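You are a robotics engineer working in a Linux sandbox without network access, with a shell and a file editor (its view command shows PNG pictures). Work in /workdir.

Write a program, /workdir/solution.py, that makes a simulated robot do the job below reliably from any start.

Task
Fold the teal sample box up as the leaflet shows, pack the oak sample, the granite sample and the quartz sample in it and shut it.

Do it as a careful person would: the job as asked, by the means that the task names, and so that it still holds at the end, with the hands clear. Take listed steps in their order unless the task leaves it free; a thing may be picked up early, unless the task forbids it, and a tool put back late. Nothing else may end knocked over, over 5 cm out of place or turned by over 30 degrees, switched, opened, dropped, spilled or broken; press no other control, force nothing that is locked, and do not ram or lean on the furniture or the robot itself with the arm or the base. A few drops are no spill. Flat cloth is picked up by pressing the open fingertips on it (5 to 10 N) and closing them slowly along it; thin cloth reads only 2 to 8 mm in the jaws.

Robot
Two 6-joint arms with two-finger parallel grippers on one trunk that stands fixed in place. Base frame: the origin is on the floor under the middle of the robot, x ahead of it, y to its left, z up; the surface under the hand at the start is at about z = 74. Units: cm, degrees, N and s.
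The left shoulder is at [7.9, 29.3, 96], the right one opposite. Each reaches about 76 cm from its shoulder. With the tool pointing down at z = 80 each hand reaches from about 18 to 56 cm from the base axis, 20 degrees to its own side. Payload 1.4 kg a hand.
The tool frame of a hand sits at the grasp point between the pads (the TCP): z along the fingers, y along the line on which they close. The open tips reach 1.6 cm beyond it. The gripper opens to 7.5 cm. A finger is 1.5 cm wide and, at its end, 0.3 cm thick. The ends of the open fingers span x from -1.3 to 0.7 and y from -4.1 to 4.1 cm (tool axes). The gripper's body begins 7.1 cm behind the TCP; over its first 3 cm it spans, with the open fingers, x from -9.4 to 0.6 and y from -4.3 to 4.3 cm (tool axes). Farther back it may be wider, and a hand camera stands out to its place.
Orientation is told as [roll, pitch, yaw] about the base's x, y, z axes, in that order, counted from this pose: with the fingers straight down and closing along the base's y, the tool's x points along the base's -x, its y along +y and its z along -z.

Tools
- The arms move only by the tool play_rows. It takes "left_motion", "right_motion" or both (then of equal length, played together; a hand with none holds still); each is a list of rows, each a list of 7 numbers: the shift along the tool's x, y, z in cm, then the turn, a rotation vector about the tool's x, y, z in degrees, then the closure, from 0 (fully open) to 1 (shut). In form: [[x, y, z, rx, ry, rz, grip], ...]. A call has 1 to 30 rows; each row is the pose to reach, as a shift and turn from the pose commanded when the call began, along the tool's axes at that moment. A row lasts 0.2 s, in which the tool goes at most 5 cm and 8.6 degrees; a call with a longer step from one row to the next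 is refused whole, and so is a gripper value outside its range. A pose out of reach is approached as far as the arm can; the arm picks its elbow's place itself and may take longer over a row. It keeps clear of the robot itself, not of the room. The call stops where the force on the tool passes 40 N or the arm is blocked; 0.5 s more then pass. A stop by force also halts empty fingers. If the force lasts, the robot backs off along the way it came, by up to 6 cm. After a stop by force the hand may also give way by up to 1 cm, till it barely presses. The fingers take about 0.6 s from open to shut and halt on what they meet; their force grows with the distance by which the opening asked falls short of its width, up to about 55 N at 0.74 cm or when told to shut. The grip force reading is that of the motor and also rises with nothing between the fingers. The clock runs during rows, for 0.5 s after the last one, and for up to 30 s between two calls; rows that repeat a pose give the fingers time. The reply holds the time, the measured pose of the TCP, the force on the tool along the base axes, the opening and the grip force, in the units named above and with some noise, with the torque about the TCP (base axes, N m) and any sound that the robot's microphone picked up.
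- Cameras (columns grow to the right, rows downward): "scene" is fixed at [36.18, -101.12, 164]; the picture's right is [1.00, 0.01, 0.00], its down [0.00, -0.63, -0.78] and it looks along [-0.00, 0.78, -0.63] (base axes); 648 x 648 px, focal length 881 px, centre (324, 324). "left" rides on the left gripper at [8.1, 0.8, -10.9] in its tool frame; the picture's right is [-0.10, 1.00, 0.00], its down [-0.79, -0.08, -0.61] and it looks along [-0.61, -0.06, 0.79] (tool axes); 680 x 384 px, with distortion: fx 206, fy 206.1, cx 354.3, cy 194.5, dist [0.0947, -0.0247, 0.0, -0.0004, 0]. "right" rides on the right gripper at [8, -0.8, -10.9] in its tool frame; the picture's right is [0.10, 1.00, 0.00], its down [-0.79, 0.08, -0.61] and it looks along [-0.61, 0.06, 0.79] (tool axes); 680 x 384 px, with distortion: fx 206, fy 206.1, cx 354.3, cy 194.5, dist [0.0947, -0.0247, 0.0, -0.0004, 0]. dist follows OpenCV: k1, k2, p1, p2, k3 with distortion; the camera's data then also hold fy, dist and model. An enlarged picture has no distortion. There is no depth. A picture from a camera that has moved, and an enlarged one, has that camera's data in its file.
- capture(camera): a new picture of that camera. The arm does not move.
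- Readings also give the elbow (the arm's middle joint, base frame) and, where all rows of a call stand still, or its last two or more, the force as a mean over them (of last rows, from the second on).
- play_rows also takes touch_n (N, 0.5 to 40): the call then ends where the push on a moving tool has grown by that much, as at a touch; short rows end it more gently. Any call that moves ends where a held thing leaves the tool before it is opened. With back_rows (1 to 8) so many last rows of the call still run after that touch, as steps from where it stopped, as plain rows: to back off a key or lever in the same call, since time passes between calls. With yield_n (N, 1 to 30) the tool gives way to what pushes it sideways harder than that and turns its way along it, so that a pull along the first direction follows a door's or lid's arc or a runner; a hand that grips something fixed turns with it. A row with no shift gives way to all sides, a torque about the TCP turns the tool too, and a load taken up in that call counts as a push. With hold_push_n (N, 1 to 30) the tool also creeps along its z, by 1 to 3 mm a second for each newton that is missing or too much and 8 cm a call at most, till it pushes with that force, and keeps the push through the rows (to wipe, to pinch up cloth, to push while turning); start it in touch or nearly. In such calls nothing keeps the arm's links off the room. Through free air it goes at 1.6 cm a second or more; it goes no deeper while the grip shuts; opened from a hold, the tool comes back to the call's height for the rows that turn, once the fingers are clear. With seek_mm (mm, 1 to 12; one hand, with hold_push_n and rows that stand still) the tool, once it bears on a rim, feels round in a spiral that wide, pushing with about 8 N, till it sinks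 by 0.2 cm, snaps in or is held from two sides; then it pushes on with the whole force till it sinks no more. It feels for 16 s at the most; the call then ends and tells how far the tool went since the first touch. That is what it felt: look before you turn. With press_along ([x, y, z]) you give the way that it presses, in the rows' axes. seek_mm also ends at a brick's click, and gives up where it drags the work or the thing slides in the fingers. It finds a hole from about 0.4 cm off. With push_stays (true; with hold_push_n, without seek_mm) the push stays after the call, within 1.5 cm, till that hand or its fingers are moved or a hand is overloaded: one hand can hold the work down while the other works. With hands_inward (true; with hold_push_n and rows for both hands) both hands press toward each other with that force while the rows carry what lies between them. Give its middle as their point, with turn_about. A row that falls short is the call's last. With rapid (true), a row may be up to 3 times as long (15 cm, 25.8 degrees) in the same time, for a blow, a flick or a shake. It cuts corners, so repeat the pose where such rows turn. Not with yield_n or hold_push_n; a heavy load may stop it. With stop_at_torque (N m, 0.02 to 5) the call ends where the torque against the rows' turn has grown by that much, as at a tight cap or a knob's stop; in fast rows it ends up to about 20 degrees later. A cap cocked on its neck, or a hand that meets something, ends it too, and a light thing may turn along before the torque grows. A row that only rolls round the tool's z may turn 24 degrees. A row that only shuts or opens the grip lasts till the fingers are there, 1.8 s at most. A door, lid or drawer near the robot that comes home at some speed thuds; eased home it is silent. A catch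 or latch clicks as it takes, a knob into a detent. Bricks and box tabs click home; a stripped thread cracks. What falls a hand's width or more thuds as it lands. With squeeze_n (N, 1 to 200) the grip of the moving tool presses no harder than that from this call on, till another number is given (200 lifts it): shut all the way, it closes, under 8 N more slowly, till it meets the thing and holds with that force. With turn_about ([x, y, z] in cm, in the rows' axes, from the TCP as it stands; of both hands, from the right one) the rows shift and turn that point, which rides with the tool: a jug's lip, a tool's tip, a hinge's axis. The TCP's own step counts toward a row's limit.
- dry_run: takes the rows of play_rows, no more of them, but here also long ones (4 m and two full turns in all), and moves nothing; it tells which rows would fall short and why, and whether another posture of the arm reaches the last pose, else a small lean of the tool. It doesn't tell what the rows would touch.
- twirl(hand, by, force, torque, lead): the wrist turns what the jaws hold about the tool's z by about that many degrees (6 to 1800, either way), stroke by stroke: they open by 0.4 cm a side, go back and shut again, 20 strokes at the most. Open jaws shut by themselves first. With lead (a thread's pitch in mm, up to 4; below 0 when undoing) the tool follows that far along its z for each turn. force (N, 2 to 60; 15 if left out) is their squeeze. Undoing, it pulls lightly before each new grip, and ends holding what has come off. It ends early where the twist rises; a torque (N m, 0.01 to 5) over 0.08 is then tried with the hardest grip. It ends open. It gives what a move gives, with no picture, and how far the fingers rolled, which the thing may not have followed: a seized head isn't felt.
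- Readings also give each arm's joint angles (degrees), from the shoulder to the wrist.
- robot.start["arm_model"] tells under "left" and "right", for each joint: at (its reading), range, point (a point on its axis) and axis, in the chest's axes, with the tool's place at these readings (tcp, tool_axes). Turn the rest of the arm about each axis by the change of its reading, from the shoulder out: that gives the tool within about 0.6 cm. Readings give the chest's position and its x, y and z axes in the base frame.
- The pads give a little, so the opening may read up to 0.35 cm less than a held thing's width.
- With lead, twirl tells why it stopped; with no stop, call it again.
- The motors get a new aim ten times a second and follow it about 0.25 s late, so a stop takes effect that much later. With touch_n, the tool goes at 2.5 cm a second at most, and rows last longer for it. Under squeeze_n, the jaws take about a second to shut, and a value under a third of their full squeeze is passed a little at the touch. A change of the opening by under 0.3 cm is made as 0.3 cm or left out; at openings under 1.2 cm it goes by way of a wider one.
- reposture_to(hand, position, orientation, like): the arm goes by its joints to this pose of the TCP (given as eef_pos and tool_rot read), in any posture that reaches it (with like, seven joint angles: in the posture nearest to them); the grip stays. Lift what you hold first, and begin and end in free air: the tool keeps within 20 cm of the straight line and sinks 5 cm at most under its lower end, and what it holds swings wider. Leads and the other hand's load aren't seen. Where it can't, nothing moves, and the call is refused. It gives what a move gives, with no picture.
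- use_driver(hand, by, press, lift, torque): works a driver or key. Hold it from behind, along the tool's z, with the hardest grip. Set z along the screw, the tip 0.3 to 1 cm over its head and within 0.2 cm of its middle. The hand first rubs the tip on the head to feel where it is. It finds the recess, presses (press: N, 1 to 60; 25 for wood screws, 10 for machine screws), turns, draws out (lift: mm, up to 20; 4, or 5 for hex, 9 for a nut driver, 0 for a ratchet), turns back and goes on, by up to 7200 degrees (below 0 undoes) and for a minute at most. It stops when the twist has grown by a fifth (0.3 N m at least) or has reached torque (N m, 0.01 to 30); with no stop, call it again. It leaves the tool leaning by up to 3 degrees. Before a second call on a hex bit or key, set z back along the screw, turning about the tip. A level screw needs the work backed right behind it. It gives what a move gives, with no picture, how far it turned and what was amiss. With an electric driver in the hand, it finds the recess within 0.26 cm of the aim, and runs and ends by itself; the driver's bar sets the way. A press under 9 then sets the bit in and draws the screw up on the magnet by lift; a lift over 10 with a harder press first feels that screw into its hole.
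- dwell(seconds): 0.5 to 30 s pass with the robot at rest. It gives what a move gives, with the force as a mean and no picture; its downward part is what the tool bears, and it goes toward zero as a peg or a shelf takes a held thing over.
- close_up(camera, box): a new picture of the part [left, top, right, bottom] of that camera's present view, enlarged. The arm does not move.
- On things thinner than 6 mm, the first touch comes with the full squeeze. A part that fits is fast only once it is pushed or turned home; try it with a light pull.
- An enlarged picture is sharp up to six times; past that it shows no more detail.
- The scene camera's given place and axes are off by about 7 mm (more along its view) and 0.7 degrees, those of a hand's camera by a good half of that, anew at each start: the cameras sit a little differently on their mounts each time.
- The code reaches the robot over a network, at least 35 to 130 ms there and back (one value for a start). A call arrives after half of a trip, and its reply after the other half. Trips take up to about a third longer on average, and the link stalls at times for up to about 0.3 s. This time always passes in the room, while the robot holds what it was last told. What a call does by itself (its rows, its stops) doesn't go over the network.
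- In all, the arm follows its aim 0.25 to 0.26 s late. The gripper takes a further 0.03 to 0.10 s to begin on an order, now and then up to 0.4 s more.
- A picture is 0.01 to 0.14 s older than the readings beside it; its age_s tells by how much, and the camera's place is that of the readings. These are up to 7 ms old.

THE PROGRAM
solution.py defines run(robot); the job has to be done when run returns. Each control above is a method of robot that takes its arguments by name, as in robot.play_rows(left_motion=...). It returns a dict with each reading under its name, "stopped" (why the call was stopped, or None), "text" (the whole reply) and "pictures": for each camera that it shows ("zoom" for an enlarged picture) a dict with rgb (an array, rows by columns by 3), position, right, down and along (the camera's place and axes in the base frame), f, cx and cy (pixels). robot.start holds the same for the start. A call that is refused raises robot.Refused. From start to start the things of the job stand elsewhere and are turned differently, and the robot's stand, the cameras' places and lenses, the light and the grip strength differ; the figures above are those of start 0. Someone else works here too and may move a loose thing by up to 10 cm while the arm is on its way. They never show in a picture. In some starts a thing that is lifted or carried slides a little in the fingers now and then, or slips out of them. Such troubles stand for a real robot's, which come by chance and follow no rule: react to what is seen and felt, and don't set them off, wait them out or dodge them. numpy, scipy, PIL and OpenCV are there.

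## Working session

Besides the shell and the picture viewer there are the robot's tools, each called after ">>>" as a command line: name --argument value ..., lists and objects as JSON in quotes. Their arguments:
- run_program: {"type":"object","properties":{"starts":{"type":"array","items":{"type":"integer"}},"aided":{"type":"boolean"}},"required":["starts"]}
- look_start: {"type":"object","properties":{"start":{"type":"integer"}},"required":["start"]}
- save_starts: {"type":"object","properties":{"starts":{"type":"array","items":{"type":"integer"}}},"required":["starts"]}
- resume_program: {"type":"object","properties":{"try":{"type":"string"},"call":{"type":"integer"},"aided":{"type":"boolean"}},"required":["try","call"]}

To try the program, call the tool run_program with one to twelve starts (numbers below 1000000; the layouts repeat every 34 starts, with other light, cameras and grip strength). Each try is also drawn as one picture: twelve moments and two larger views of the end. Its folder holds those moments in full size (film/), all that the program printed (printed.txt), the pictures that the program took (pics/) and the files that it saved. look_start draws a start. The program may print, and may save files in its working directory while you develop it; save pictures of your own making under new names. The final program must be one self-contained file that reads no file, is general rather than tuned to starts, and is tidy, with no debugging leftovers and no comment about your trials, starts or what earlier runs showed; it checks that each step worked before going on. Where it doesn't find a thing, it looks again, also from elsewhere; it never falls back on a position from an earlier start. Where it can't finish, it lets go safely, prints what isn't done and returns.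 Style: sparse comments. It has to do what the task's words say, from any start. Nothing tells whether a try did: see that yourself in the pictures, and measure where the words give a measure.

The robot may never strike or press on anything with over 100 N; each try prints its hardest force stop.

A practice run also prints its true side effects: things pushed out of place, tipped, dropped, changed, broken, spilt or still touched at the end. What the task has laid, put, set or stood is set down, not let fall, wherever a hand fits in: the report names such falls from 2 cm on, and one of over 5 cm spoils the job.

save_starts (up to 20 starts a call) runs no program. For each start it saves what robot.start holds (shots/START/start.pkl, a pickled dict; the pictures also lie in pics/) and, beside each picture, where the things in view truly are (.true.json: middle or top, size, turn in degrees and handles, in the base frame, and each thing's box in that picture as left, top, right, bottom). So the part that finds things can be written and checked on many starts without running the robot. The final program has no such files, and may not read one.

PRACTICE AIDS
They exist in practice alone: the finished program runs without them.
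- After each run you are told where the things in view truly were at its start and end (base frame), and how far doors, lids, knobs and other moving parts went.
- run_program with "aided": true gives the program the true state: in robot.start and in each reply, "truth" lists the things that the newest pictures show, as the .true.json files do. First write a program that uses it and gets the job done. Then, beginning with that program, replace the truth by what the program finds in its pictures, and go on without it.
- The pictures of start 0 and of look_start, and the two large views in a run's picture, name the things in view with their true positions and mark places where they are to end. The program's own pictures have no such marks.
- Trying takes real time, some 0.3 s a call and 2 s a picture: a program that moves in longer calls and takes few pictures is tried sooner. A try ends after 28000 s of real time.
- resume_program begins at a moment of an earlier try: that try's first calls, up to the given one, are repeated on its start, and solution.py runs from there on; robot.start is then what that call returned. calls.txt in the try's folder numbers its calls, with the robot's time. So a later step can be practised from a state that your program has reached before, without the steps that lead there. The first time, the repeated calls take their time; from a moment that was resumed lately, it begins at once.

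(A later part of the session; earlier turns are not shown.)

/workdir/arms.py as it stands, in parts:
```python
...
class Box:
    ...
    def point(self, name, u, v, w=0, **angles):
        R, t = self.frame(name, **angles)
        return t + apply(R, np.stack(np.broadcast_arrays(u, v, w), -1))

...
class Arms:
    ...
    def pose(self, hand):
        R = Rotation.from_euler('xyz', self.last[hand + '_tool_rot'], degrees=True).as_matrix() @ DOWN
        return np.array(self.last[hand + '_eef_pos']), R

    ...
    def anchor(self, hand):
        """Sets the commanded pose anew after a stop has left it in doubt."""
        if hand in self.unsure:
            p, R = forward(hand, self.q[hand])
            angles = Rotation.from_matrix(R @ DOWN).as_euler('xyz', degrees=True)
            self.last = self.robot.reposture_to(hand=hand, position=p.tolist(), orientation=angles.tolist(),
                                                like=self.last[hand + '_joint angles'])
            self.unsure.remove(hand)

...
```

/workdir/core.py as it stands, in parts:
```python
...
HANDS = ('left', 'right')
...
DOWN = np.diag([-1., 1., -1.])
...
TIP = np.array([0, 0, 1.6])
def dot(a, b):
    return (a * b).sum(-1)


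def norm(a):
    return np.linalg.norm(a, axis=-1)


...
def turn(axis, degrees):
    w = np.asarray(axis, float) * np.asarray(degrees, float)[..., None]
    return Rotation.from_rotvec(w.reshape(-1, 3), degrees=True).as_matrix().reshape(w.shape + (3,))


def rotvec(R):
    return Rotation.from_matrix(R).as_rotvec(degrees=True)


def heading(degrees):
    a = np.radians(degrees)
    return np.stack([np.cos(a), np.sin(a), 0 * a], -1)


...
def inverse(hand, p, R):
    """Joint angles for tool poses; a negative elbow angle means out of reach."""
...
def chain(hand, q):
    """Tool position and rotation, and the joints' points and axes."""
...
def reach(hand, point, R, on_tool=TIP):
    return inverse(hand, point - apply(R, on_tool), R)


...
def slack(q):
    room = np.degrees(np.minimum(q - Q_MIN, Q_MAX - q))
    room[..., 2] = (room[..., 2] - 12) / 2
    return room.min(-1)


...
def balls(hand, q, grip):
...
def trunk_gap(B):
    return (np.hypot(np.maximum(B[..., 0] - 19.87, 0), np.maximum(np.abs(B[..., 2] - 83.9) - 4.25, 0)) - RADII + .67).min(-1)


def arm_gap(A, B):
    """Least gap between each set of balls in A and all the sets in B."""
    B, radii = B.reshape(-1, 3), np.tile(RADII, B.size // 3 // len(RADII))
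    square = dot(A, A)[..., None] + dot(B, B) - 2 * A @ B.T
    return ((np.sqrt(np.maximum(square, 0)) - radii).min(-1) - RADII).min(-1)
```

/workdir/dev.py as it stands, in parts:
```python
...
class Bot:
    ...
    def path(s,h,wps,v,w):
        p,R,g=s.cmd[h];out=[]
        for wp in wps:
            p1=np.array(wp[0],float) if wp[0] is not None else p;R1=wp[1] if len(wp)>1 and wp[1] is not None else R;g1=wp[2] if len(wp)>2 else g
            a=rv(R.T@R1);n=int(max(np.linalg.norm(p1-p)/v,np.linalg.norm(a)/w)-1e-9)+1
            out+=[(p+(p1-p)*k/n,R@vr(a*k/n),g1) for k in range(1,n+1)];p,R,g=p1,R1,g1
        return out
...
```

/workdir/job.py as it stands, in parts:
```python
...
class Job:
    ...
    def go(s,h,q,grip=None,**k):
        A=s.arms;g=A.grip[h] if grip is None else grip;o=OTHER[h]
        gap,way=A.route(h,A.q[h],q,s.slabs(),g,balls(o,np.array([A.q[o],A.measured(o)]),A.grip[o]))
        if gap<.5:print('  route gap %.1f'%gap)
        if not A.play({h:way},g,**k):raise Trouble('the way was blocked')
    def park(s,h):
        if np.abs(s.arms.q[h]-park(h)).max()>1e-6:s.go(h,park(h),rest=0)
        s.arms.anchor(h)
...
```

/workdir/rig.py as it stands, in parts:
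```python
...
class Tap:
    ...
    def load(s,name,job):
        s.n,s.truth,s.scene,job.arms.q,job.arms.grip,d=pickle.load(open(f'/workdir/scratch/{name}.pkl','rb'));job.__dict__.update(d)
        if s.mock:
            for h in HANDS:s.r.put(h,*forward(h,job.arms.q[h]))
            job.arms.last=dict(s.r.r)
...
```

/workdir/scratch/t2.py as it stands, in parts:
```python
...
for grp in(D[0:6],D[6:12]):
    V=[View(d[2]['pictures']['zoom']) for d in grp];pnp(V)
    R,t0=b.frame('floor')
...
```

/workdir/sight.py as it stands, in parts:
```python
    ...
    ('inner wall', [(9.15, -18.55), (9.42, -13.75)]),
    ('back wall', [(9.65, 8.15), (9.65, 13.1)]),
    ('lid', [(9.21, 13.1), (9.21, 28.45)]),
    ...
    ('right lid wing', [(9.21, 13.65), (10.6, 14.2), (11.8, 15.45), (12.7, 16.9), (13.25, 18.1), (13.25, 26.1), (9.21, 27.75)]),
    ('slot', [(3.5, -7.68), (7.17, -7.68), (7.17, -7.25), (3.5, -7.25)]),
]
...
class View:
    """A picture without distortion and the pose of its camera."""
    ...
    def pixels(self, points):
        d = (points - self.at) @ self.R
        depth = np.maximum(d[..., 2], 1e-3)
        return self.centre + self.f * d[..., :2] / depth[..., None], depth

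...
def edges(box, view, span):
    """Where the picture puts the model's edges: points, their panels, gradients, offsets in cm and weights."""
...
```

```bash
cd /workdir && sed -i 's/(3.5, -7.68), (7.17, -7.68), (7.17, -7.25), (3.5, -7.25)/(3.55, -7.68), (7.15, -7.68), (7.15, -7.32), (3.55, -7.32)/; s/(9.65, 8.15), (9.65, 13.1)/(9.68, 8.15), (9.68, 13.1)/' sight.py && cat > solution.py <<'E'
import sys;sys.path.insert(0,'/workdir')
from job import *
def run(robot):
    robot=Tap(robot);j=Job(robot);b=j.box;A=j.arms;out=[];rng=np.random.default_rng(1)
    for h in HANDS:
        j.park(OTHER[h]);n=0
        while n<26:
            R=turn(heading(rng.uniform(0,360)),rng.uniform(0,32))@turn(Z,rng.uniform(-150,150))@DOWN
            P=np.array([rng.uniform(27,46),rng.uniform(-22,22),TABLE+rng.uniform(5,16)]);q=reach(h,P,R)
            if slack(q)<8 or trunk_gap(balls(h,q,0))<2 or arm_gap(balls(h,q,0)[None],balls(OTHER[h],park(OTHER[h]),0))[0]<3:continue
            c=P+R@[-4,0,8];d=c-(P+R@[8,0,-12.5]);hit=c-d*(c[2]-TABLE)/d[2]
            if d[2]>-5 or norm(hit-b.point('floor',0,6))>19:continue
            j.go(h,q,0,rest=4);n+=1
            out.append((h,A.q[h].copy(),robot.close_up(camera=h,box=[0,0,680,384]),robot.close_up(camera=h,box=[184,10,524,202])))
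        j.park(h);out.append((h,A.q[h].copy(),robot.close_up(camera=h,box=[270,150,440,246])))
    if not robot.mock:pickle.dump((out,robot.truth),open('/workdir/scratch/d058_%d.pkl'%b.pose[0],'wb'))
E
python rig.py 2; python rig.py 4; python - <<'E'
import json
for n in range(34):
    T={t['name']:t for c in('scene','left','right') for t in json.load(open(f'/workdir/shots/{n}/pics/000_{c}.true.json'))['things']}
    print(n,T['teal sample box']['centre'][:2],T['teal sample box']['yaw'],*[(k[0],*map(round,T[k+' sample']['centre'][:2]),round(T[k+' sample']['yaw'])) for k in('oak','granite','quartz')])
E
```

```text
mock done 1 s
mock done 1 s
0 [34.8, 3.0] 23.0 ('o', 29, 38, 162) ('g', 33, -36, -40) ('q', 53, -24, -162)
1 [42.2, -12.4] -3.0 ('o', 39, 25, -3) ('g', 37, -53, -172) ('q', 55, -40, 8)
2 [38.0, 2.9] 4.0 ('o', 40, 46, 92) ('g', 37, -26, 143) ('q', 58, -21, -96)
3 [49.7, -4.2] 133.0 ('o', 55, 39, 132) ('g', 46, -37, -163) ('q', 62, -31, 11)
4 [48.4, -12.3] 34.0 ('o', 55, 32, 36) ('g', 33, -32, -8) ('q', 35, -47, 74)
5 [36.0, 3.3] 34.0 ('o', 51, 40, -116) ('g', 29, -29, -96) ('q', 20, -27, 119)
6 [46.3, 7.2] 150.0 ('o', 53, 34, -52) ('g', 56, -32, -168) ('q', 44, -49, 25)
7 [47.2, 0.7] -18.0 ('o', 56, 40, -35) ('g', 38, -32, 99) ('q', 54, -33, -89)
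8 [39.7, -6.2] 19.0 ('o', 42, 40, 29) ('g', 29, -36, -39) ('q', 48, -38, -124)
9 [42.9, 0.2] -9.0 ('o', 58, 39, -45) ('g', 33, -28, 98) ('q', 56, -26, 171)
10 [50.1, 4.7] 176.0 ('o', 66, 43, 101) ('g', 38, -42, -104) ('q', 61, -47, -101)
11 [45.3, 16.1] -174.0 ('o', 33, 44, -72) ('g', 42, -29, 147) ('q', 53, -27, -108)
12 [39.9, -2.2] 18.0 ('o', 52, 46, 150) ('g', 34, -27, 104) ('q', 49, -31, 142)
13 [39.0, -11.9] 25.0 ('o', 41, 44, 87) ('g', 33, -35, 109) ('q', 44, -39, 43)
14 [39.2, -9.9] 37.0 ('o', 44, 34, -52) ('g', 27, -38, 59) ('q', 46, -38, -18)
15 [47.0, 0.3] -7.0 ('o', 48, 43, -56) ('g', 40, -28, -171) ('q', 57, -26, -97)
16 [32.9, -4.4] 28.0 ('o', 41, 52, -118) ('g', 29, -38, 168) ('q', 52, -32, 145)
17 [30.0, -0.3] 167.0 ('o', 33, 31, -88) ('g', 34, -55, 175) ('q', 55, -50, 96)
18 [46.4, 4.6] -8.0 ('o', 68, 42, -97) ('g', 43, -20, 170) ('q', 71, -19, 112)
19 [50.7, 2.1] 162.0 ('o', 46, 46, 139) ('g', 33, -32, 62) ('q', 49, -35, 166)
20 [50.4, -12.8] -34.0 ('o', 47, 27, 48) ('g', 50, -46, 25) ('q', 65, -45, 69)
21 [43.5, -8.0] 24.0 ('o', 37, 40, -126) ('g', 35, -34, -137) ('q', 53, -39, -148)
22 [38.4, -24.0] 30.0 ('o', 38, 38, -88) ('g', 27, -52, -59) ('q', 50, -56, -60)
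23 [45.7, -8.3] -2.0 ('o', 53, 37, 139) ('g', 42, -32, 4) ('q', 52, -44, 14)
24 [41.5, 0.4] -156.0 ('o', 52, 29, -62) ('g', 28, -25, 69) ('q', 32, -49, 33)
25 [43.9, -6.8] 176.0 ('o', 33, 24, -172) ('g', 26, -47, 180) ('q', 40, -46, -164)
26 [33.8, 8.7] -161.0 ('o', 32, 45, -156) ('g', 26, -29, 36) ('q', 58, -36, -156)
27 [49.2, -20.6] 21.0 ('o', 50, 28, -109) ('g', 41, -44, -21) ('q', 56, -46, 145)
28 [37.1, 21.5] 172.0 ('o', 38, 50, 178) ('g', 43, -34, 154) ('q', 37, -16, 177)
29 [46.1, -9.8] -14.0 ('o', 48, 45, 122) ('g', 42, -41, 18) ('q', 56, -31, -170)
30 [50.4, 7.5] 14.0 ('o', 38, 47, -53) ('g', 37, -26, -96) ('q', 67, -30, -113)
31 [36.3, 2.2] -10.0 ('o', 37, 42, 37) ('g', 28, -36, 117) ('q', 53, -28, -123)
32 [46.3, 7.2] 176.0 ('o', 35, 28, 15) ('g', 36, -41, -177) ('q', 52, -34, -48)
33 [36.9, -10.0] -10.0 ('o', 48, 33, 55) ('g', 49, -34, -146) ('q', 33, -38, -34)
```

>>> run_program --starts '[2,9]' --aided true

```text
start 2: the program ran to its end; ended at 240 s after 163 calls; force stops 0; side effects: none; picture: runs/058_start2/film.png
truly, at the start (base frame, cm): teal sample box middle [38.0, 2.9, 74.1], turned 4.0 degrees; oak sample middle [39.7, 46.0, 75.0], turned 92.0 degrees; teal sample box inside top [37.9, 3.1, 74.3], turned 4.0 degrees; granite sample middle [36.8, -26.3, 75.0], turned 143.0 degrees; quartz sample middle [57.8, -21.0, 75.0], turned -96.0 degrees; teal sample box left front ear middle [26.6, -8.6, 74.1], turned to -0.0 degrees (shut 90.0, open 0.0); teal sample box left back ear middle [25.2, 12.6, 74.1], turned to 0.0 degrees (shut 90.0, open 0.0); teal sample box back wall middle [37.2, 13.5, 74.1], turned to -0.0 degrees (shut 90.0, open 0.0); teal sample box inner wall middle [39.1, -13.2, 74.1], turned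 to -0.0 degrees (shut 90.0, open 0.0); teal sample box wall top middle [38.9, -10.4, 74.1], turned to -0.0 degrees (shut 90.0, open 0.0); teal sample box front wall middle [38.7, -7.7, 74.1], turned to -0.0 degrees (shut 90.0, open 0.0); teal sample box left side middle [25.9, 2.1, 74.1], turned to 0.0 degrees (shut 90.0, open 0.0); teal sample box left lid wing middle [25.4, 23.2, 74.1], turned to 0.0 degrees (shut 90.0, open 0.0); teal sample box lid middle [36.5, 23.6, 74.1], turned to 0.0 degrees (shut 90.0, open 0.0); teal sample box right back ear middle [49.3, 14.3, 74.1], turned to 0.0 degrees (shut 90.0, open 0.0); teal sample box right lid wing middle [47.6, 24.7, 74.1], turned to 0.0 degrees (shut 90.0, open 0.0)
truly, at the end (base frame, cm): teal sample box middle [38.0, 2.9, 74.1], turned 4.0 degrees; oak sample middle [39.7, 46.0, 75.0], turned 92.0 degrees; teal sample box inside top [37.9, 3.1, 74.3], turned 4.0 degrees; granite sample middle [36.8, -26.3, 75.0], turned 143.0 degrees; quartz sample middle [57.8, -21.0, 75.0], turned -96.0 degrees; teal sample box lid flap middle [35.9, 33.2, 74.1], turned to 0.0 degrees (shut 90.0, open 0.0); teal sample box lid middle [36.5, 23.6, 74.1], turned to 0.0 degrees (shut 90.0, open 0.0); teal sample box left lid wing middle [25.4, 23.2, 74.1], turned to 0.0 degrees (shut 90.0, open 0.0); teal sample box right lid wing middle [47.6, 24.7, 74.1], turned to 0.0 degrees (shut 90.0, open 0.0); teal sample box back wall middle [37.2, 13.5, 74.1], turned to -0.0 degrees (shut 90.0, open 0.0); teal sample box inner wall middle [39.1, -13.2, 74.1], turned to -0.0 degrees (shut 90.0, open 0.0); teal sample box left back ear middle [25.2, 12.6, 74.1], turned to 0.0 degrees (shut 90.0, open 0.0); teal sample box wall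 top middle [38.9, -10.4, 74.1], turned to -0.0 degrees (shut 90.0, open 0.0); teal sample box left front ear middle [26.6, -8.6, 74.1], turned to -0.0 degrees (shut 90.0, open 0.0); teal sample box front wall middle [38.7, -7.7, 74.1], turned to -0.0 degrees (shut 90.0, open 0.0); teal sample box right back ear middle [49.3, 14.3, 74.1], turned to 0.0 degrees (shut 90.0, open 0.0)
truly, parts that move: teal sample box left front ear turns from 90 (shut) to 0 (open) degrees: -0 at the start, -0 to -0 on the way, -0 at the end; teal sample box left back ear turns from 90 (shut) to 0 (open) degrees: 0 at the start, 0 to 0 on the way, 0 at the end; teal sample box back wall turns from 90 (shut) to 0 (open) degrees: -0 at the start, -0 to -0 on the way, -0 at the end; teal sample box inner wall turns from 90 (shut) to 0 (open) degrees: -0 at the start, -0 to -0 on the way, -0 at the end; teal sample box wall top turns from 90 (shut) to 0 (open) degrees: -0 at the start, -0 to -0 on the way, -0 at the end; teal sample box front wall turns from 90 (shut) to 0 (open) degrees: -0 at the start, -0 to -0 on the way, -0 at the end; teal sample box left side turns from 90 (shut) to 0 (open) degrees: 0 at the start, 0 to 0 on the way, 0 at the end; teal sample box left lid wing turns from 90 (shut) to 0 (open) degrees: 0 at the start, 0 to 0 on the way, 0 at the end

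start 9: the program ran to its end; ended at 225 s after 162 calls; force stops 0; side effects: none; picture: runs/058_start9/film.png
truly, at the start (base frame, cm): teal sample box middle [42.9, 0.2, 74.1], turned -9.0 degrees; oak sample middle [58.1, 39.3, 75.0], turned -45.0 degrees; teal sample box inside top [42.9, 0.4, 74.3], turned -9.0 degrees; granite sample middle [32.7, -28.3, 75.0], turned 98.0 degrees; quartz sample middle [56.2, -25.7, 75.0], turned 171.0 degrees; teal sample box left back ear middle [32.7, 12.6, 74.1], turned to 0.0 degrees (shut 90.0, open 0.0); teal sample box left side middle [30.9, 2.2, 74.1], turned to 0.0 degrees (shut 90.0, open 0.0); teal sample box left lid wing middle [35.4, 22.8, 74.1], turned to 0.0 degrees (shut 90.0, open 0.0); teal sample box back wall middle [44.6, 10.7, 74.1], turned to -0.0 degrees (shut 90.0, open 0.0); teal sample box lid middle [46.3, 20.6, 74.1], turned to 0.0 degrees (shut 90.0, open 0.0); teal sample box left front ear middle [29.2, -8.4, 74.1], turned to -0.0 degrees (shut 90.0, open 0.0); teal sample box front wall middle [41.1, -10.3, 74.1], turned to -0.0 degrees (shut 90.0, open 0.0); teal sample box wall top middle [40.7, -13.0, 74.1], turned to -0.0 degrees (shut 90.0, open 0.0); teal sample box inner wall middle [40.2, -15.7, 74.1], turned to -0.0 degrees (shut 90.0, open 0.0); teal sample box right back ear middle [56.5, 8.7, 74.1], turned to 0.0 degrees (shut 90.0, open 0.0); teal sample box lid flap middle [47.8, 30.2, 74.1], turned to 0.0 degrees (shut 90.0, open 0.0)
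truly, at the end (base frame, cm): teal sample box middle [42.9, 0.2, 74.1], turned -9.0 degrees; oak sample middle [58.1, 39.3, 75.0], turned -45.0 degrees; teal sample box inside top [42.9, 0.4, 74.3], turned -9.0 degrees; granite sample middle [32.7, -28.3, 75.0], turned 98.0 degrees; quartz sample middle [56.2, -25.7, 75.0], turned 171.0 degrees; teal sample box left lid wing middle [35.4, 22.8, 74.1], turned to 0.0 degrees (shut 90.0, open 0.0); teal sample box lid flap middle [47.8, 30.2, 74.1], turned to 0.0 degrees (shut 90.0, open 0.0); teal sample box inner wall middle [40.2, -15.7, 74.1], turned to -0.0 degrees (shut 90.0, open 0.0); teal sample box lid middle [46.3, 20.6, 74.1], turned to 0.0 degrees (shut 90.0, open 0.0); teal sample box left back ear middle [32.7, 12.6, 74.1], turned to 0.0 degrees (shut 90.0, open 0.0); teal sample box wall top middle [40.7, -13.0, 74.1], turned to -0.0 degrees (shut 90.0, open 0.0); teal sample box front wall middle [41.1, -10.3, 74.1], turned to -0.0 degrees (shut 90.0, open 0.0); teal sample box left front ear middle [29.2, -8.4, 74.1], turned to -0.0 degrees (shut 90.0, open 0.0); teal sample box back wall middle [44.6, 10.7, 74.1], turned to -0.0 degrees (shut 90.0, open 0.0); teal sample box right lid wing middle [57.2, 19.1, 74.1], turned to 0.0 degrees (shut 90.0, open 0.0); teal sample box right front ear middle [53.1, -12.4, 74.1], turned to -0.0 degrees (shut 90.0, open 0.0)
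truly, parts that move: teal sample box left back ear turns from 90 (shut) to 0 (open) degrees: 0 at the start, 0 to 0 on the way, 0 at the end; teal sample box left side turns from 90 (shut) to 0 (open) degrees: 0 at the start, 0 to 0 on the way, 0 at the end; teal sample box left lid wing turns from 90 (shut) to 0 (open) degrees: 0 at the start, 0 to 0 on the way, 0 at the end; teal sample box back wall turns from 90 (shut) to 0 (open) degrees: -0 at the start, -0 to -0 on the way, -0 at the end; teal sample box lid turns from 90 (shut) to 0 (open) degrees: 0 at the start, 0 to 0 on the way, 0 at the end; teal sample box left front ear turns from 90 (shut) to 0 (open) degrees: -0 at the start, -0 to -0 on the way, -0 at the end; teal sample box front wall turns from 90 (shut) to 0 (open) degrees: -0 at the start, -0 to -0 on the way, -0 at the end; teal sample box wall top turns from 90 (shut) to 0 (open) degrees: -0 at the start, -0 to -0 on the way, -0 at the end
```

```bash
cd /workdir && ls scratch/d058* && cat > scratch/t3.py <<'E'
import sys,pickle,time,glob;sys.path.insert(0,'/workdir')
from sight import *
np.set_printoptions(precision=2,suppress=True,linewidth=200)
def pnp(b,views,pivot):
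    tot=np.zeros(6);prior=np.diag([1/.8**2]*3+[1/.07**2]*3)
    for span in(4,4,3,2,1.2,.7,.5,.4,.3,.3):
        J=[];r=[];w=[]
        for v in views:
            P,_,g,o,W=edges(b,v,span);J.append(-np.c_[g,np.cross(P-pivot,g)]);r.append(o);w.append(W)
        J,r,w=map(np.concatenate,(J,r,w));x=np.zeros(6)
        for k in range(5):
            W=w/(1+((r-J@x)/(span/5))**2)/(span/2)**2;H=J.T@(J*W[:,None])+prior;x=np.linalg.solve(H,J.T@(W*r)-prior@tot)
        tot+=x;dR=Rotation.from_rotvec(x[3:]).as_matrix()
        for v in views:v.at=pivot+dR@(v.at-pivot)+x[:3];v.R=dR@v.R
        pivot=pivot+x[:3]
    return len(r),w.sum(),np.sqrt((w*(r-J@x)**2).sum()/w.sum()),np.sqrt(np.diag(np.linalg.inv(H)))
res={}
for f in glob.glob('/workdir/scratch/d058_*.pkl'):
    D,T=pickle.load(open(f,'rb'));t=T['teal sample box'];d=np.array(T['lid flap']['centre'])-T['inner wall']['centre'];b=Box(*t['centre'][:2],np.degrees(np.arctan2(d[1],d[0]))-90);print(f,b.pose)
    for d in D:
        if len(d)<4:continue
        h,qc,r1,r2=d;V=[View(r['pictures']['zoom']) for r in(r1,r2)];a0,R0=V[0].at,V[0].R
        p=np.array(r1[h+'_eef_pos']);R=Rotation.from_euler('xyz',r1[h+'_tool_rot'],degrees=True).as_matrix()@DOWN;tip=p+R@TIP
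        n,w,rms,sd=pnp(b,V,tip);dR=V[0].R@R0.T;P=V[0].at+dR@(p-a0)
        q=inverse(h,p,R);res.setdefault((f,h),[]).append((q,qc,p,R,P,dR@R,w/n,sd,np.array(r1[h+'_joint angles']),a0,R0))
        if 'd058_38' in f and len(res[f,h])<14:print(h[0],n,'%.2f %.3f'%(w/n,rms),'dtip',P+dR@R@TIP-tip,'rot',rotvec(dR),'dq',np.degrees(inverse(h,P,dR@R)-q),'sd',norm(sd[:3]).round(2),np.degrees(norm(sd[3:])).round(2))
pickle.dump(res,open('/workdir/scratch/r058.pkl','wb'))
E
python scratch/t3.py
```

```text
scratch/d058_38.pkl
scratch/d058_42.pkl
/workdir/scratch/d058_38.pkl [38.    2.9   3.95]Traceback (most recent call last):
  File "/workdir/scratch/t3.py", line 23, in <module>
    p=np.array(r1[h+'_eef_pos']);R=Rotation.from_euler('xyz',r1[h+'_tool_rot'],degrees=True).as_matrix()@DOWN;tip=p+R@TIP
               ~~^^^^^^^^^^^^^^
KeyError: 'left_eef_pos'
```

```bash
cd /workdir && python - <<'E'
import pickle,numpy as np
from arms import *
np.set_printoptions(precision=3,suppress=True,linewidth=200)
D,T=pickle.load(open('scratch/d058_38.pkl','rb'));print(D[0][2].keys(),D[0][2]['text'][:300])
M={}
for h in HANDS:
    a=[];r=[]
    for n in range(34):
        s=pickle.load(open(f'shots/{n}/start.pkl','rb'))
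        p=s['pictures'][h];R=Rotation.from_euler('xyz',s[h+'_tool_rot'],degrees=True).as_matrix()@DOWN
        a.append((p['position']-np.array(s[h+'_eef_pos']))@R);r.append(rotvec(R.T@np.c_[p['right'],p['down'],p['along']]))
    print(h,np.mean(a,0),np.std(a,0),np.mean(r,0),np.std(r,0));M[h]=np.mean(a,0),Rotation.from_rotvec(np.mean(r,0),degrees=True).as_matrix()
pickle.dump(M,open('scratch/mount.pkl','wb'))
E
sed -i "s/p=np.array(r1\[h+'_eef_pos'\]);R=Rotation.from_euler('xyz',r1\[h+'_tool_rot'\],degrees=True).as_matrix()@DOWN;/M=pickle.load(open('\/workdir\/scratch\/mount.pkl','rb'))[h];R=R0@M[1].T;p=a0-R@M[0];/; s/np.array(r1\[h+'_joint angles'\])/0/" scratch/t3.py && python scratch/t3.py
```

```text
dict_keys(['stopped', 'text', '1.01 times; it has an f, cx and cy of its own', 'truth', 'pictures']) 1.01 times; it has an f, cx and cy of its own
left [  8.012   0.793 -11.005] [0.054 0.056 0.022] [-28.448 -31.377  91.754] [0.055 0.072 0.055]
right [  8.005  -0.784 -10.832] [0.047 0.04  0.023] [-30.575 -27.73   81.075] [0.065 0.071 0.049]
/workdir/scratch/d058_38.pkl [38.    2.9   3.95]
l 633 0.40 0.059 dtip [-0.78 -0.51 -0.12] rot [-2.56 -0.48  0.16] dq [-0.74 -2.23  2.95 -2.58  1.5  -1.05] sd 0.08 0.21
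l 465 0.34 0.072 dtip [-0.36 -0.64  0.23] rot [-2.26 -0.7   0.09] dq [-0.29 -2.08  3.24 -2.89  1.62 -0.47] sd 0.15 0.38
l 311 0.37 0.057 dtip [-0.26 -0.66  0.12] rot [-2.3  -1.15  0.33] dq [-0.16 -1.79  2.85 -2.87  1.83 -0.49] sd 0.11 0.41
l 737 0.36 0.077 dtip [-0.77 -0.61 -0.12] rot [-2.68 -0.19  0.32] dq [-0.72 -2.05  2.76 -2.57  1.72 -1.03] sd 0.09 0.22
l 475 0.30 0.065 dtip [-0.83 -0.18 -0.11] rot [-2.61 -0.49 -0.03] dq [-0.15 -2.93  4.61 -3.7   1.71 -0.27] sd 0.13 0.35
l 482 0.40 0.079 dtip [-0.4  -0.37  0.76] rot [-1.8  -0.33 -0.26] dq [-0.34 -1.51  1.24 -1.23  1.02 -0.59] sd 0.09 0.3
l 380 0.34 0.045 dtip [-0.68  0.16  0.1 ] rot [-2.32 -0.61 -0.18] dq [ 0.35 -2.8   5.2  -4.17  1.69  0.05] sd 0.19 0.51
l 475 0.36 0.072 dtip [-0.49 -0.7  -0.11] rot [-2.67 -1.32  0.38] dq [-0.38 -2.49  3.79 -3.68  1.84 -0.59] sd 0.09 0.27
l 256 0.47 0.041 dtip [-0.37 -0.79 -0.27] rot [-2.59 -1.05  0.11] dq [-0.33 -1.65  3.06 -3.18  2.   -0.44] sd 0.23 0.72
l 357 0.42 0.074 dtip [ 0.01 -0.52  0.22] rot [-2.17 -0.68  0.56] dq [ 0.05 -1.11  1.75 -2.34  1.56 -0.47] sd 0.09 0.36
l 418 0.43 0.062 dtip [-0.12  0.3  -0.16] rot [-2.65 -0.26  0.51] dq [ 1.16 -2.    3.44 -3.03  2.15  0.59] sd 0.13 0.4
l 455 0.32 0.051 dtip [-0.61 -0.16 -0.14] rot [-2.62 -0.69 -0.19] dq [ 0.21 -3.52  6.49 -4.88  1.96  0.09] sd 0.16 0.41
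l 281 0.34 0.064 dtip [-0.41 -0.02 -0.15] rot [-3.21 -0.43  0.18] dq [ 1.28 -2.31  2.89 -2.49  2.59  1.14] sd 0.12 0.41
r 410 0.37 0.060 dtip [0.36 0.56 0.65] rot [ 1.66 -1.6  -0.22] dq [ 0.18 -1.29  0.08 -1.13 -0.28  0.37] sd 0.13 0.31
r 486 0.30 0.065 dtip [-0.69  0.53  0.8 ] rot [ 2.15 -1.14  0.  ] dq [ 0.67 -3.72  5.14 -3.8  -1.04  0.66] sd 0.14 0.41
r 612 0.36 0.059 dtip [0.06 0.08 0.6 ] rot [ 1.66 -1.24  0.03] dq [-0.34 -2.03  1.51 -1.32 -0.88 -0.38] sd 0.12 0.33
r 643 0.32 0.064 dtip [0.25 0.33 0.82] rot [ 1.43 -1.57 -0.12] dq [ 0.07 -1.58  0.79 -1.36 -0.18  0.22] sd 0.1 0.27
r 397 0.41 0.053 dtip [0.16 0.47 0.62] rot [ 1.82 -1.23 -0.18] dq [ 0.09 -1.94  2.14 -2.32 -0.51  0.27] sd 0.08 0.32
r 661 0.36 0.062 dtip [-0.61  0.17  0.79] rot [ 1.8  -0.99  0.02] dq [ 0.29 -3.11  2.37 -1.1  -0.94  0.29] sd 0.11 0.26
r 258 0.39 0.047 dtip [-1.03  0.13  0.82] rot [ 2.31 -0.59  0.66] dq [ 0.57 -3.32  5.26 -4.05 -0.95  0.4 ] sd 0.19 0.55
r 244 0.37 0.080 dtip [-0.43  0.73  0.75] rot [ 2.08 -2.27 -0.26] dq [ 1.01 -3.46  3.59 -3.42 -0.94  1.13] sd 0.2 0.79
r 325 0.33 0.057 dtip [-0.41  0.46  0.86] rot [ 1.63 -0.27  0.08] dq [ 0.59 -1.34  0.46 -0.52 -0.17  0.65] sd 0.17 0.44
r 417 0.40 0.052 dtip [0.09 0.35 1.13] rot [ 1.4  -1.4   0.14] dq [ 0.18 -1.73  1.22 -1.49 -0.1   0.09] sd 0.1 0.27
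r 493 0.28 0.074 dtip [-0.24  0.44  0.49] rot [ 2.24 -0.24 -0.31] dq [ 0.18 -1.7   0.98 -1.24 -0.96  0.46] sd 0.16 0.42
r 685 0.34 0.060 dtip [-0.41  0.11  0.79] rot [ 1.68 -0.94  0.01] dq [ 0.1  -2.7   1.51 -0.54 -0.85  0.08] sd 0.13 0.31
r 386 0.34 0.047 dtip [-1.03  0.38  0.49] rot [ 2.4  -0.29 -0.02] dq [ 0.81 -3.53  5.31 -3.61 -1.06  1.01] sd 0.12 0.32
/workdir/scratch/d058_42.pkl [42.9  0.2 -9.4]
```

```bash
cd /workdir && cat > scratch/t4.py <<'E'
import sys,pickle;sys.path.insert(0,'/workdir')
from arms import *
np.set_printoptions(precision=2,suppress=True,linewidth=200)
res=pickle.load(open('/workdir/scratch/r058.pkl','rb'))
def sk(v):return np.cross(np.eye(3),v)
for key,L in res.items():
    h=key[1];L=[l for l in L if l[6]>.22];print(key,len(L))
    y=[];blocks={}
    for q,qc,p,R,P,Rt,_,sd,_,a0,R0 in L:
        tip=p+R@TIP;y.append(np.r_[P+Rt@TIP-tip,rotvec(Rt@R.T)]);_,_,pts,ax=chain(h,q)
        Jq=np.r_[np.cross(ax,tip-pts).T*np.pi/180,ax.T];I=np.eye(3);O=0*I;d=(tip-[38,0,84])/10
        com=p+R@[-2,0,-12];tau=dot(np.cross(com-pts,-Z),ax)/20
        B=dict(const=np.eye(6),mount=np.r_[R,O],mrot=np.r_[O,R],joint=Jq,grav=(Jq*tau)[:,1:],lin=np.r_[np.kron(I,d[None,:2]),np.zeros((3,6))],linr=np.r_[np.zeros((3,6)),np.kron(I,d[None,:2])],lever=np.r_[-sk(tip-[38,0,84])*np.pi/180,I],lag=Jq*np.sign(q-qc))
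        for k,v in B.items():blocks.setdefault(k,[]).append(v)
    y=np.array(y);w=np.r_[[1/.12]*3,[1/.25]*3];print(' mean',y.mean(0),'sd',y.std(0))
    for m in('const mount','const mount mrot','const mount mrot lin linr','const mount mrot joint','const mount mrot joint grav','const mount mrot joint lever','const mount mrot joint lag','const mount mrot joint grav lin linr'):
        A=np.concatenate([np.array(blocks[k]) for k in m.split()],2);Aw=(A*w[:,None]).reshape(-1,A.shape[2]);x=np.linalg.solve(Aw.T@Aw+np.eye(A.shape[2])*.3,Aw.T@(y*w).ravel())
        print('  %-38s'%m,(y-A@x).std(0),x if m in('const mount mrot joint',) else '')
E
python scratch/t4.py
```

```text
('/workdir/scratch/d058_38.pkl', 'left') 26
 mean [-0.41 -0.27  0.02 -2.49 -0.67  0.24] sd [0.28 0.34 0.24 0.31 0.56 0.31]
  const mount                            [0.13 0.08 0.21 0.31 0.56 0.31] 
  const mount mrot                       [0.13 0.08 0.21 0.29 0.43 0.31] 
  const mount mrot lin linr              [0.09 0.07 0.2  0.26 0.25 0.3 ] 
  const mount mrot joint                 [0.07 0.09 0.07 0.23 0.18 0.16] [-0.32  0.39 -0.07 -0.15 -0.47  0.11  0.42 -0.18 -0.22  0.07 -0.3   0.01  0.21 -0.09  0.49 -1.61  2.   -0.  ]
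  const mount mrot joint grav            [0.07 0.08 0.07 0.14 0.18 0.16] 
  const mount mrot joint lever           [0.07 0.09 0.07 0.23 0.18 0.16] 
  const mount mrot joint lag             [0.07 0.07 0.06 0.16 0.17 0.11] 
  const mount mrot joint grav lin linr   [0.07 0.07 0.04 0.12 0.17 0.15] 
('/workdir/scratch/d058_38.pkl', 'right') 26
 mean [-0.23  0.34  0.79  1.79 -1.02 -0.01] sd [0.38 0.24 0.21 0.3  0.5  0.22]
  const mount                            [0.09 0.1  0.2  0.3  0.5  0.22] 
  const mount mrot                       [0.09 0.1  0.2  0.24 0.46 0.21] 
  const mount mrot lin linr              [0.06 0.07 0.18 0.23 0.28 0.19] 
  const mount mrot joint                 [0.06 0.08 0.07 0.17 0.2  0.13] [-1.04 -0.01  0.45  0.01 -0.36  0.34  0.37 -0.36 -0.58 -0.19  0.33  0.01 -0.46  0.39  0.   -2.29 -0.96 -0.02]
  const mount mrot joint grav            [0.05 0.06 0.07 0.12 0.12 0.12] 
  const mount mrot joint lever           [0.06 0.08 0.06 0.16 0.18 0.13] 
  const mount mrot joint lag             [0.06 0.05 0.06 0.14 0.15 0.08] 
  const mount mrot joint grav lin linr   [0.05 0.06 0.06 0.11 0.11 0.12] 
('/workdir/scratch/d058_42.pkl', 'left') 26
 mean [ 0.18  1.04  0.26 -0.55  4.68  1.93] sd [0.24 0.38 0.32 0.93 0.32 0.5 ]
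  const mount                            [0.18 0.38 0.32 0.93 0.32 0.5 ] 
  const mount mrot                       [0.18 0.38 0.32 0.83 0.36 0.49] 
  const mount mrot lin linr              [0.17 0.15 0.31 0.31 0.29 0.47] 
  const mount mrot joint                 [0.1  0.09 0.07 0.17 0.23 0.17] [ 1.88  0.35 -0.47  0.05 -0.18  0.52 -0.05  0.22 -0.72 -0.04  0.16 -0.43  0.75 -0.19  0.59  3.41  3.04 -0.41]
  const mount mrot joint grav            [0.09 0.08 0.06 0.13 0.17 0.16] 
  const mount mrot joint lever           [0.1  0.09 0.07 0.17 0.23 0.17] 
  const mount mrot joint lag             [0.08 0.09 0.06 0.13 0.21 0.14] 
  const mount mrot joint grav lin linr   [0.08 0.05 0.05 0.14 0.15 0.15] 
('/workdir/scratch/d058_42.pkl', 'right') 26
 mean [ 0.2   0.74 -0.18  0.86 -2.75  3.5 ] sd [0.4  0.42 0.35 0.71 0.95 0.24]
  const mount                            [0.11 0.14 0.27 0.71 0.95 0.24] 
  const mount mrot                       [0.11 0.14 0.27 0.35 0.38 0.12] 
  const mount mrot lin linr              [0.06 0.08 0.25 0.27 0.19 0.12] 
  const mount mrot joint                 [0.05 0.07 0.11 0.18 0.12 0.13] [-1.09  0.42  0.6  -0.3  -0.7   0.19  0.24 -0.47  0.34  0.65  0.03 -1.99 -0.55  0.55  0.47 -3.22 -0.36 -2.02]
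  const mount mrot joint grav            [0.05 0.06 0.1  0.13 0.09 0.12] 
  const mount mrot joint lever           [0.04 0.07 0.06 0.17 0.11 0.13] 
  const mount mrot joint lag             [0.05 0.05 0.1  0.15 0.11 0.08] 
  const mount mrot joint grav lin linr   [0.05 0.05 0.05 0.12 0.09 0.11] 
```

```bash
cd /workdir
python - <<'E'
import pickle,numpy as np,cv2
from sight import *
M=pickle.load(open('scratch/mount.pkl','rb'));ims=[]
for f in(38,42):
    D,T=pickle.load(open(f'scratch/d058_{f}.pkl','rb'))
    for d in D:
        if len(d)==3:
            v=View(d[2]['pictures']['zoom']);v.at,v.R=M[d[0]];im=(255*(v.rgb/255.)**.6).astype(np.uint8)
            for P in[(x,s*y,1.6) for x in(.65,-.6) for y in(3.75,4.05) for s in(1,-1)]:cv2.circle(im,tuple(v.pixels(np.array(P))[0].round().astype(int).tolist()),2,(255,0,0),-1)
            ims.append(im)
cv2.imwrite('scratch/m.png',np.vstack([np.hstack(ims[:2]),np.hstack(ims[2:])])[...,::-1])
E
```

```text
(no output)
```

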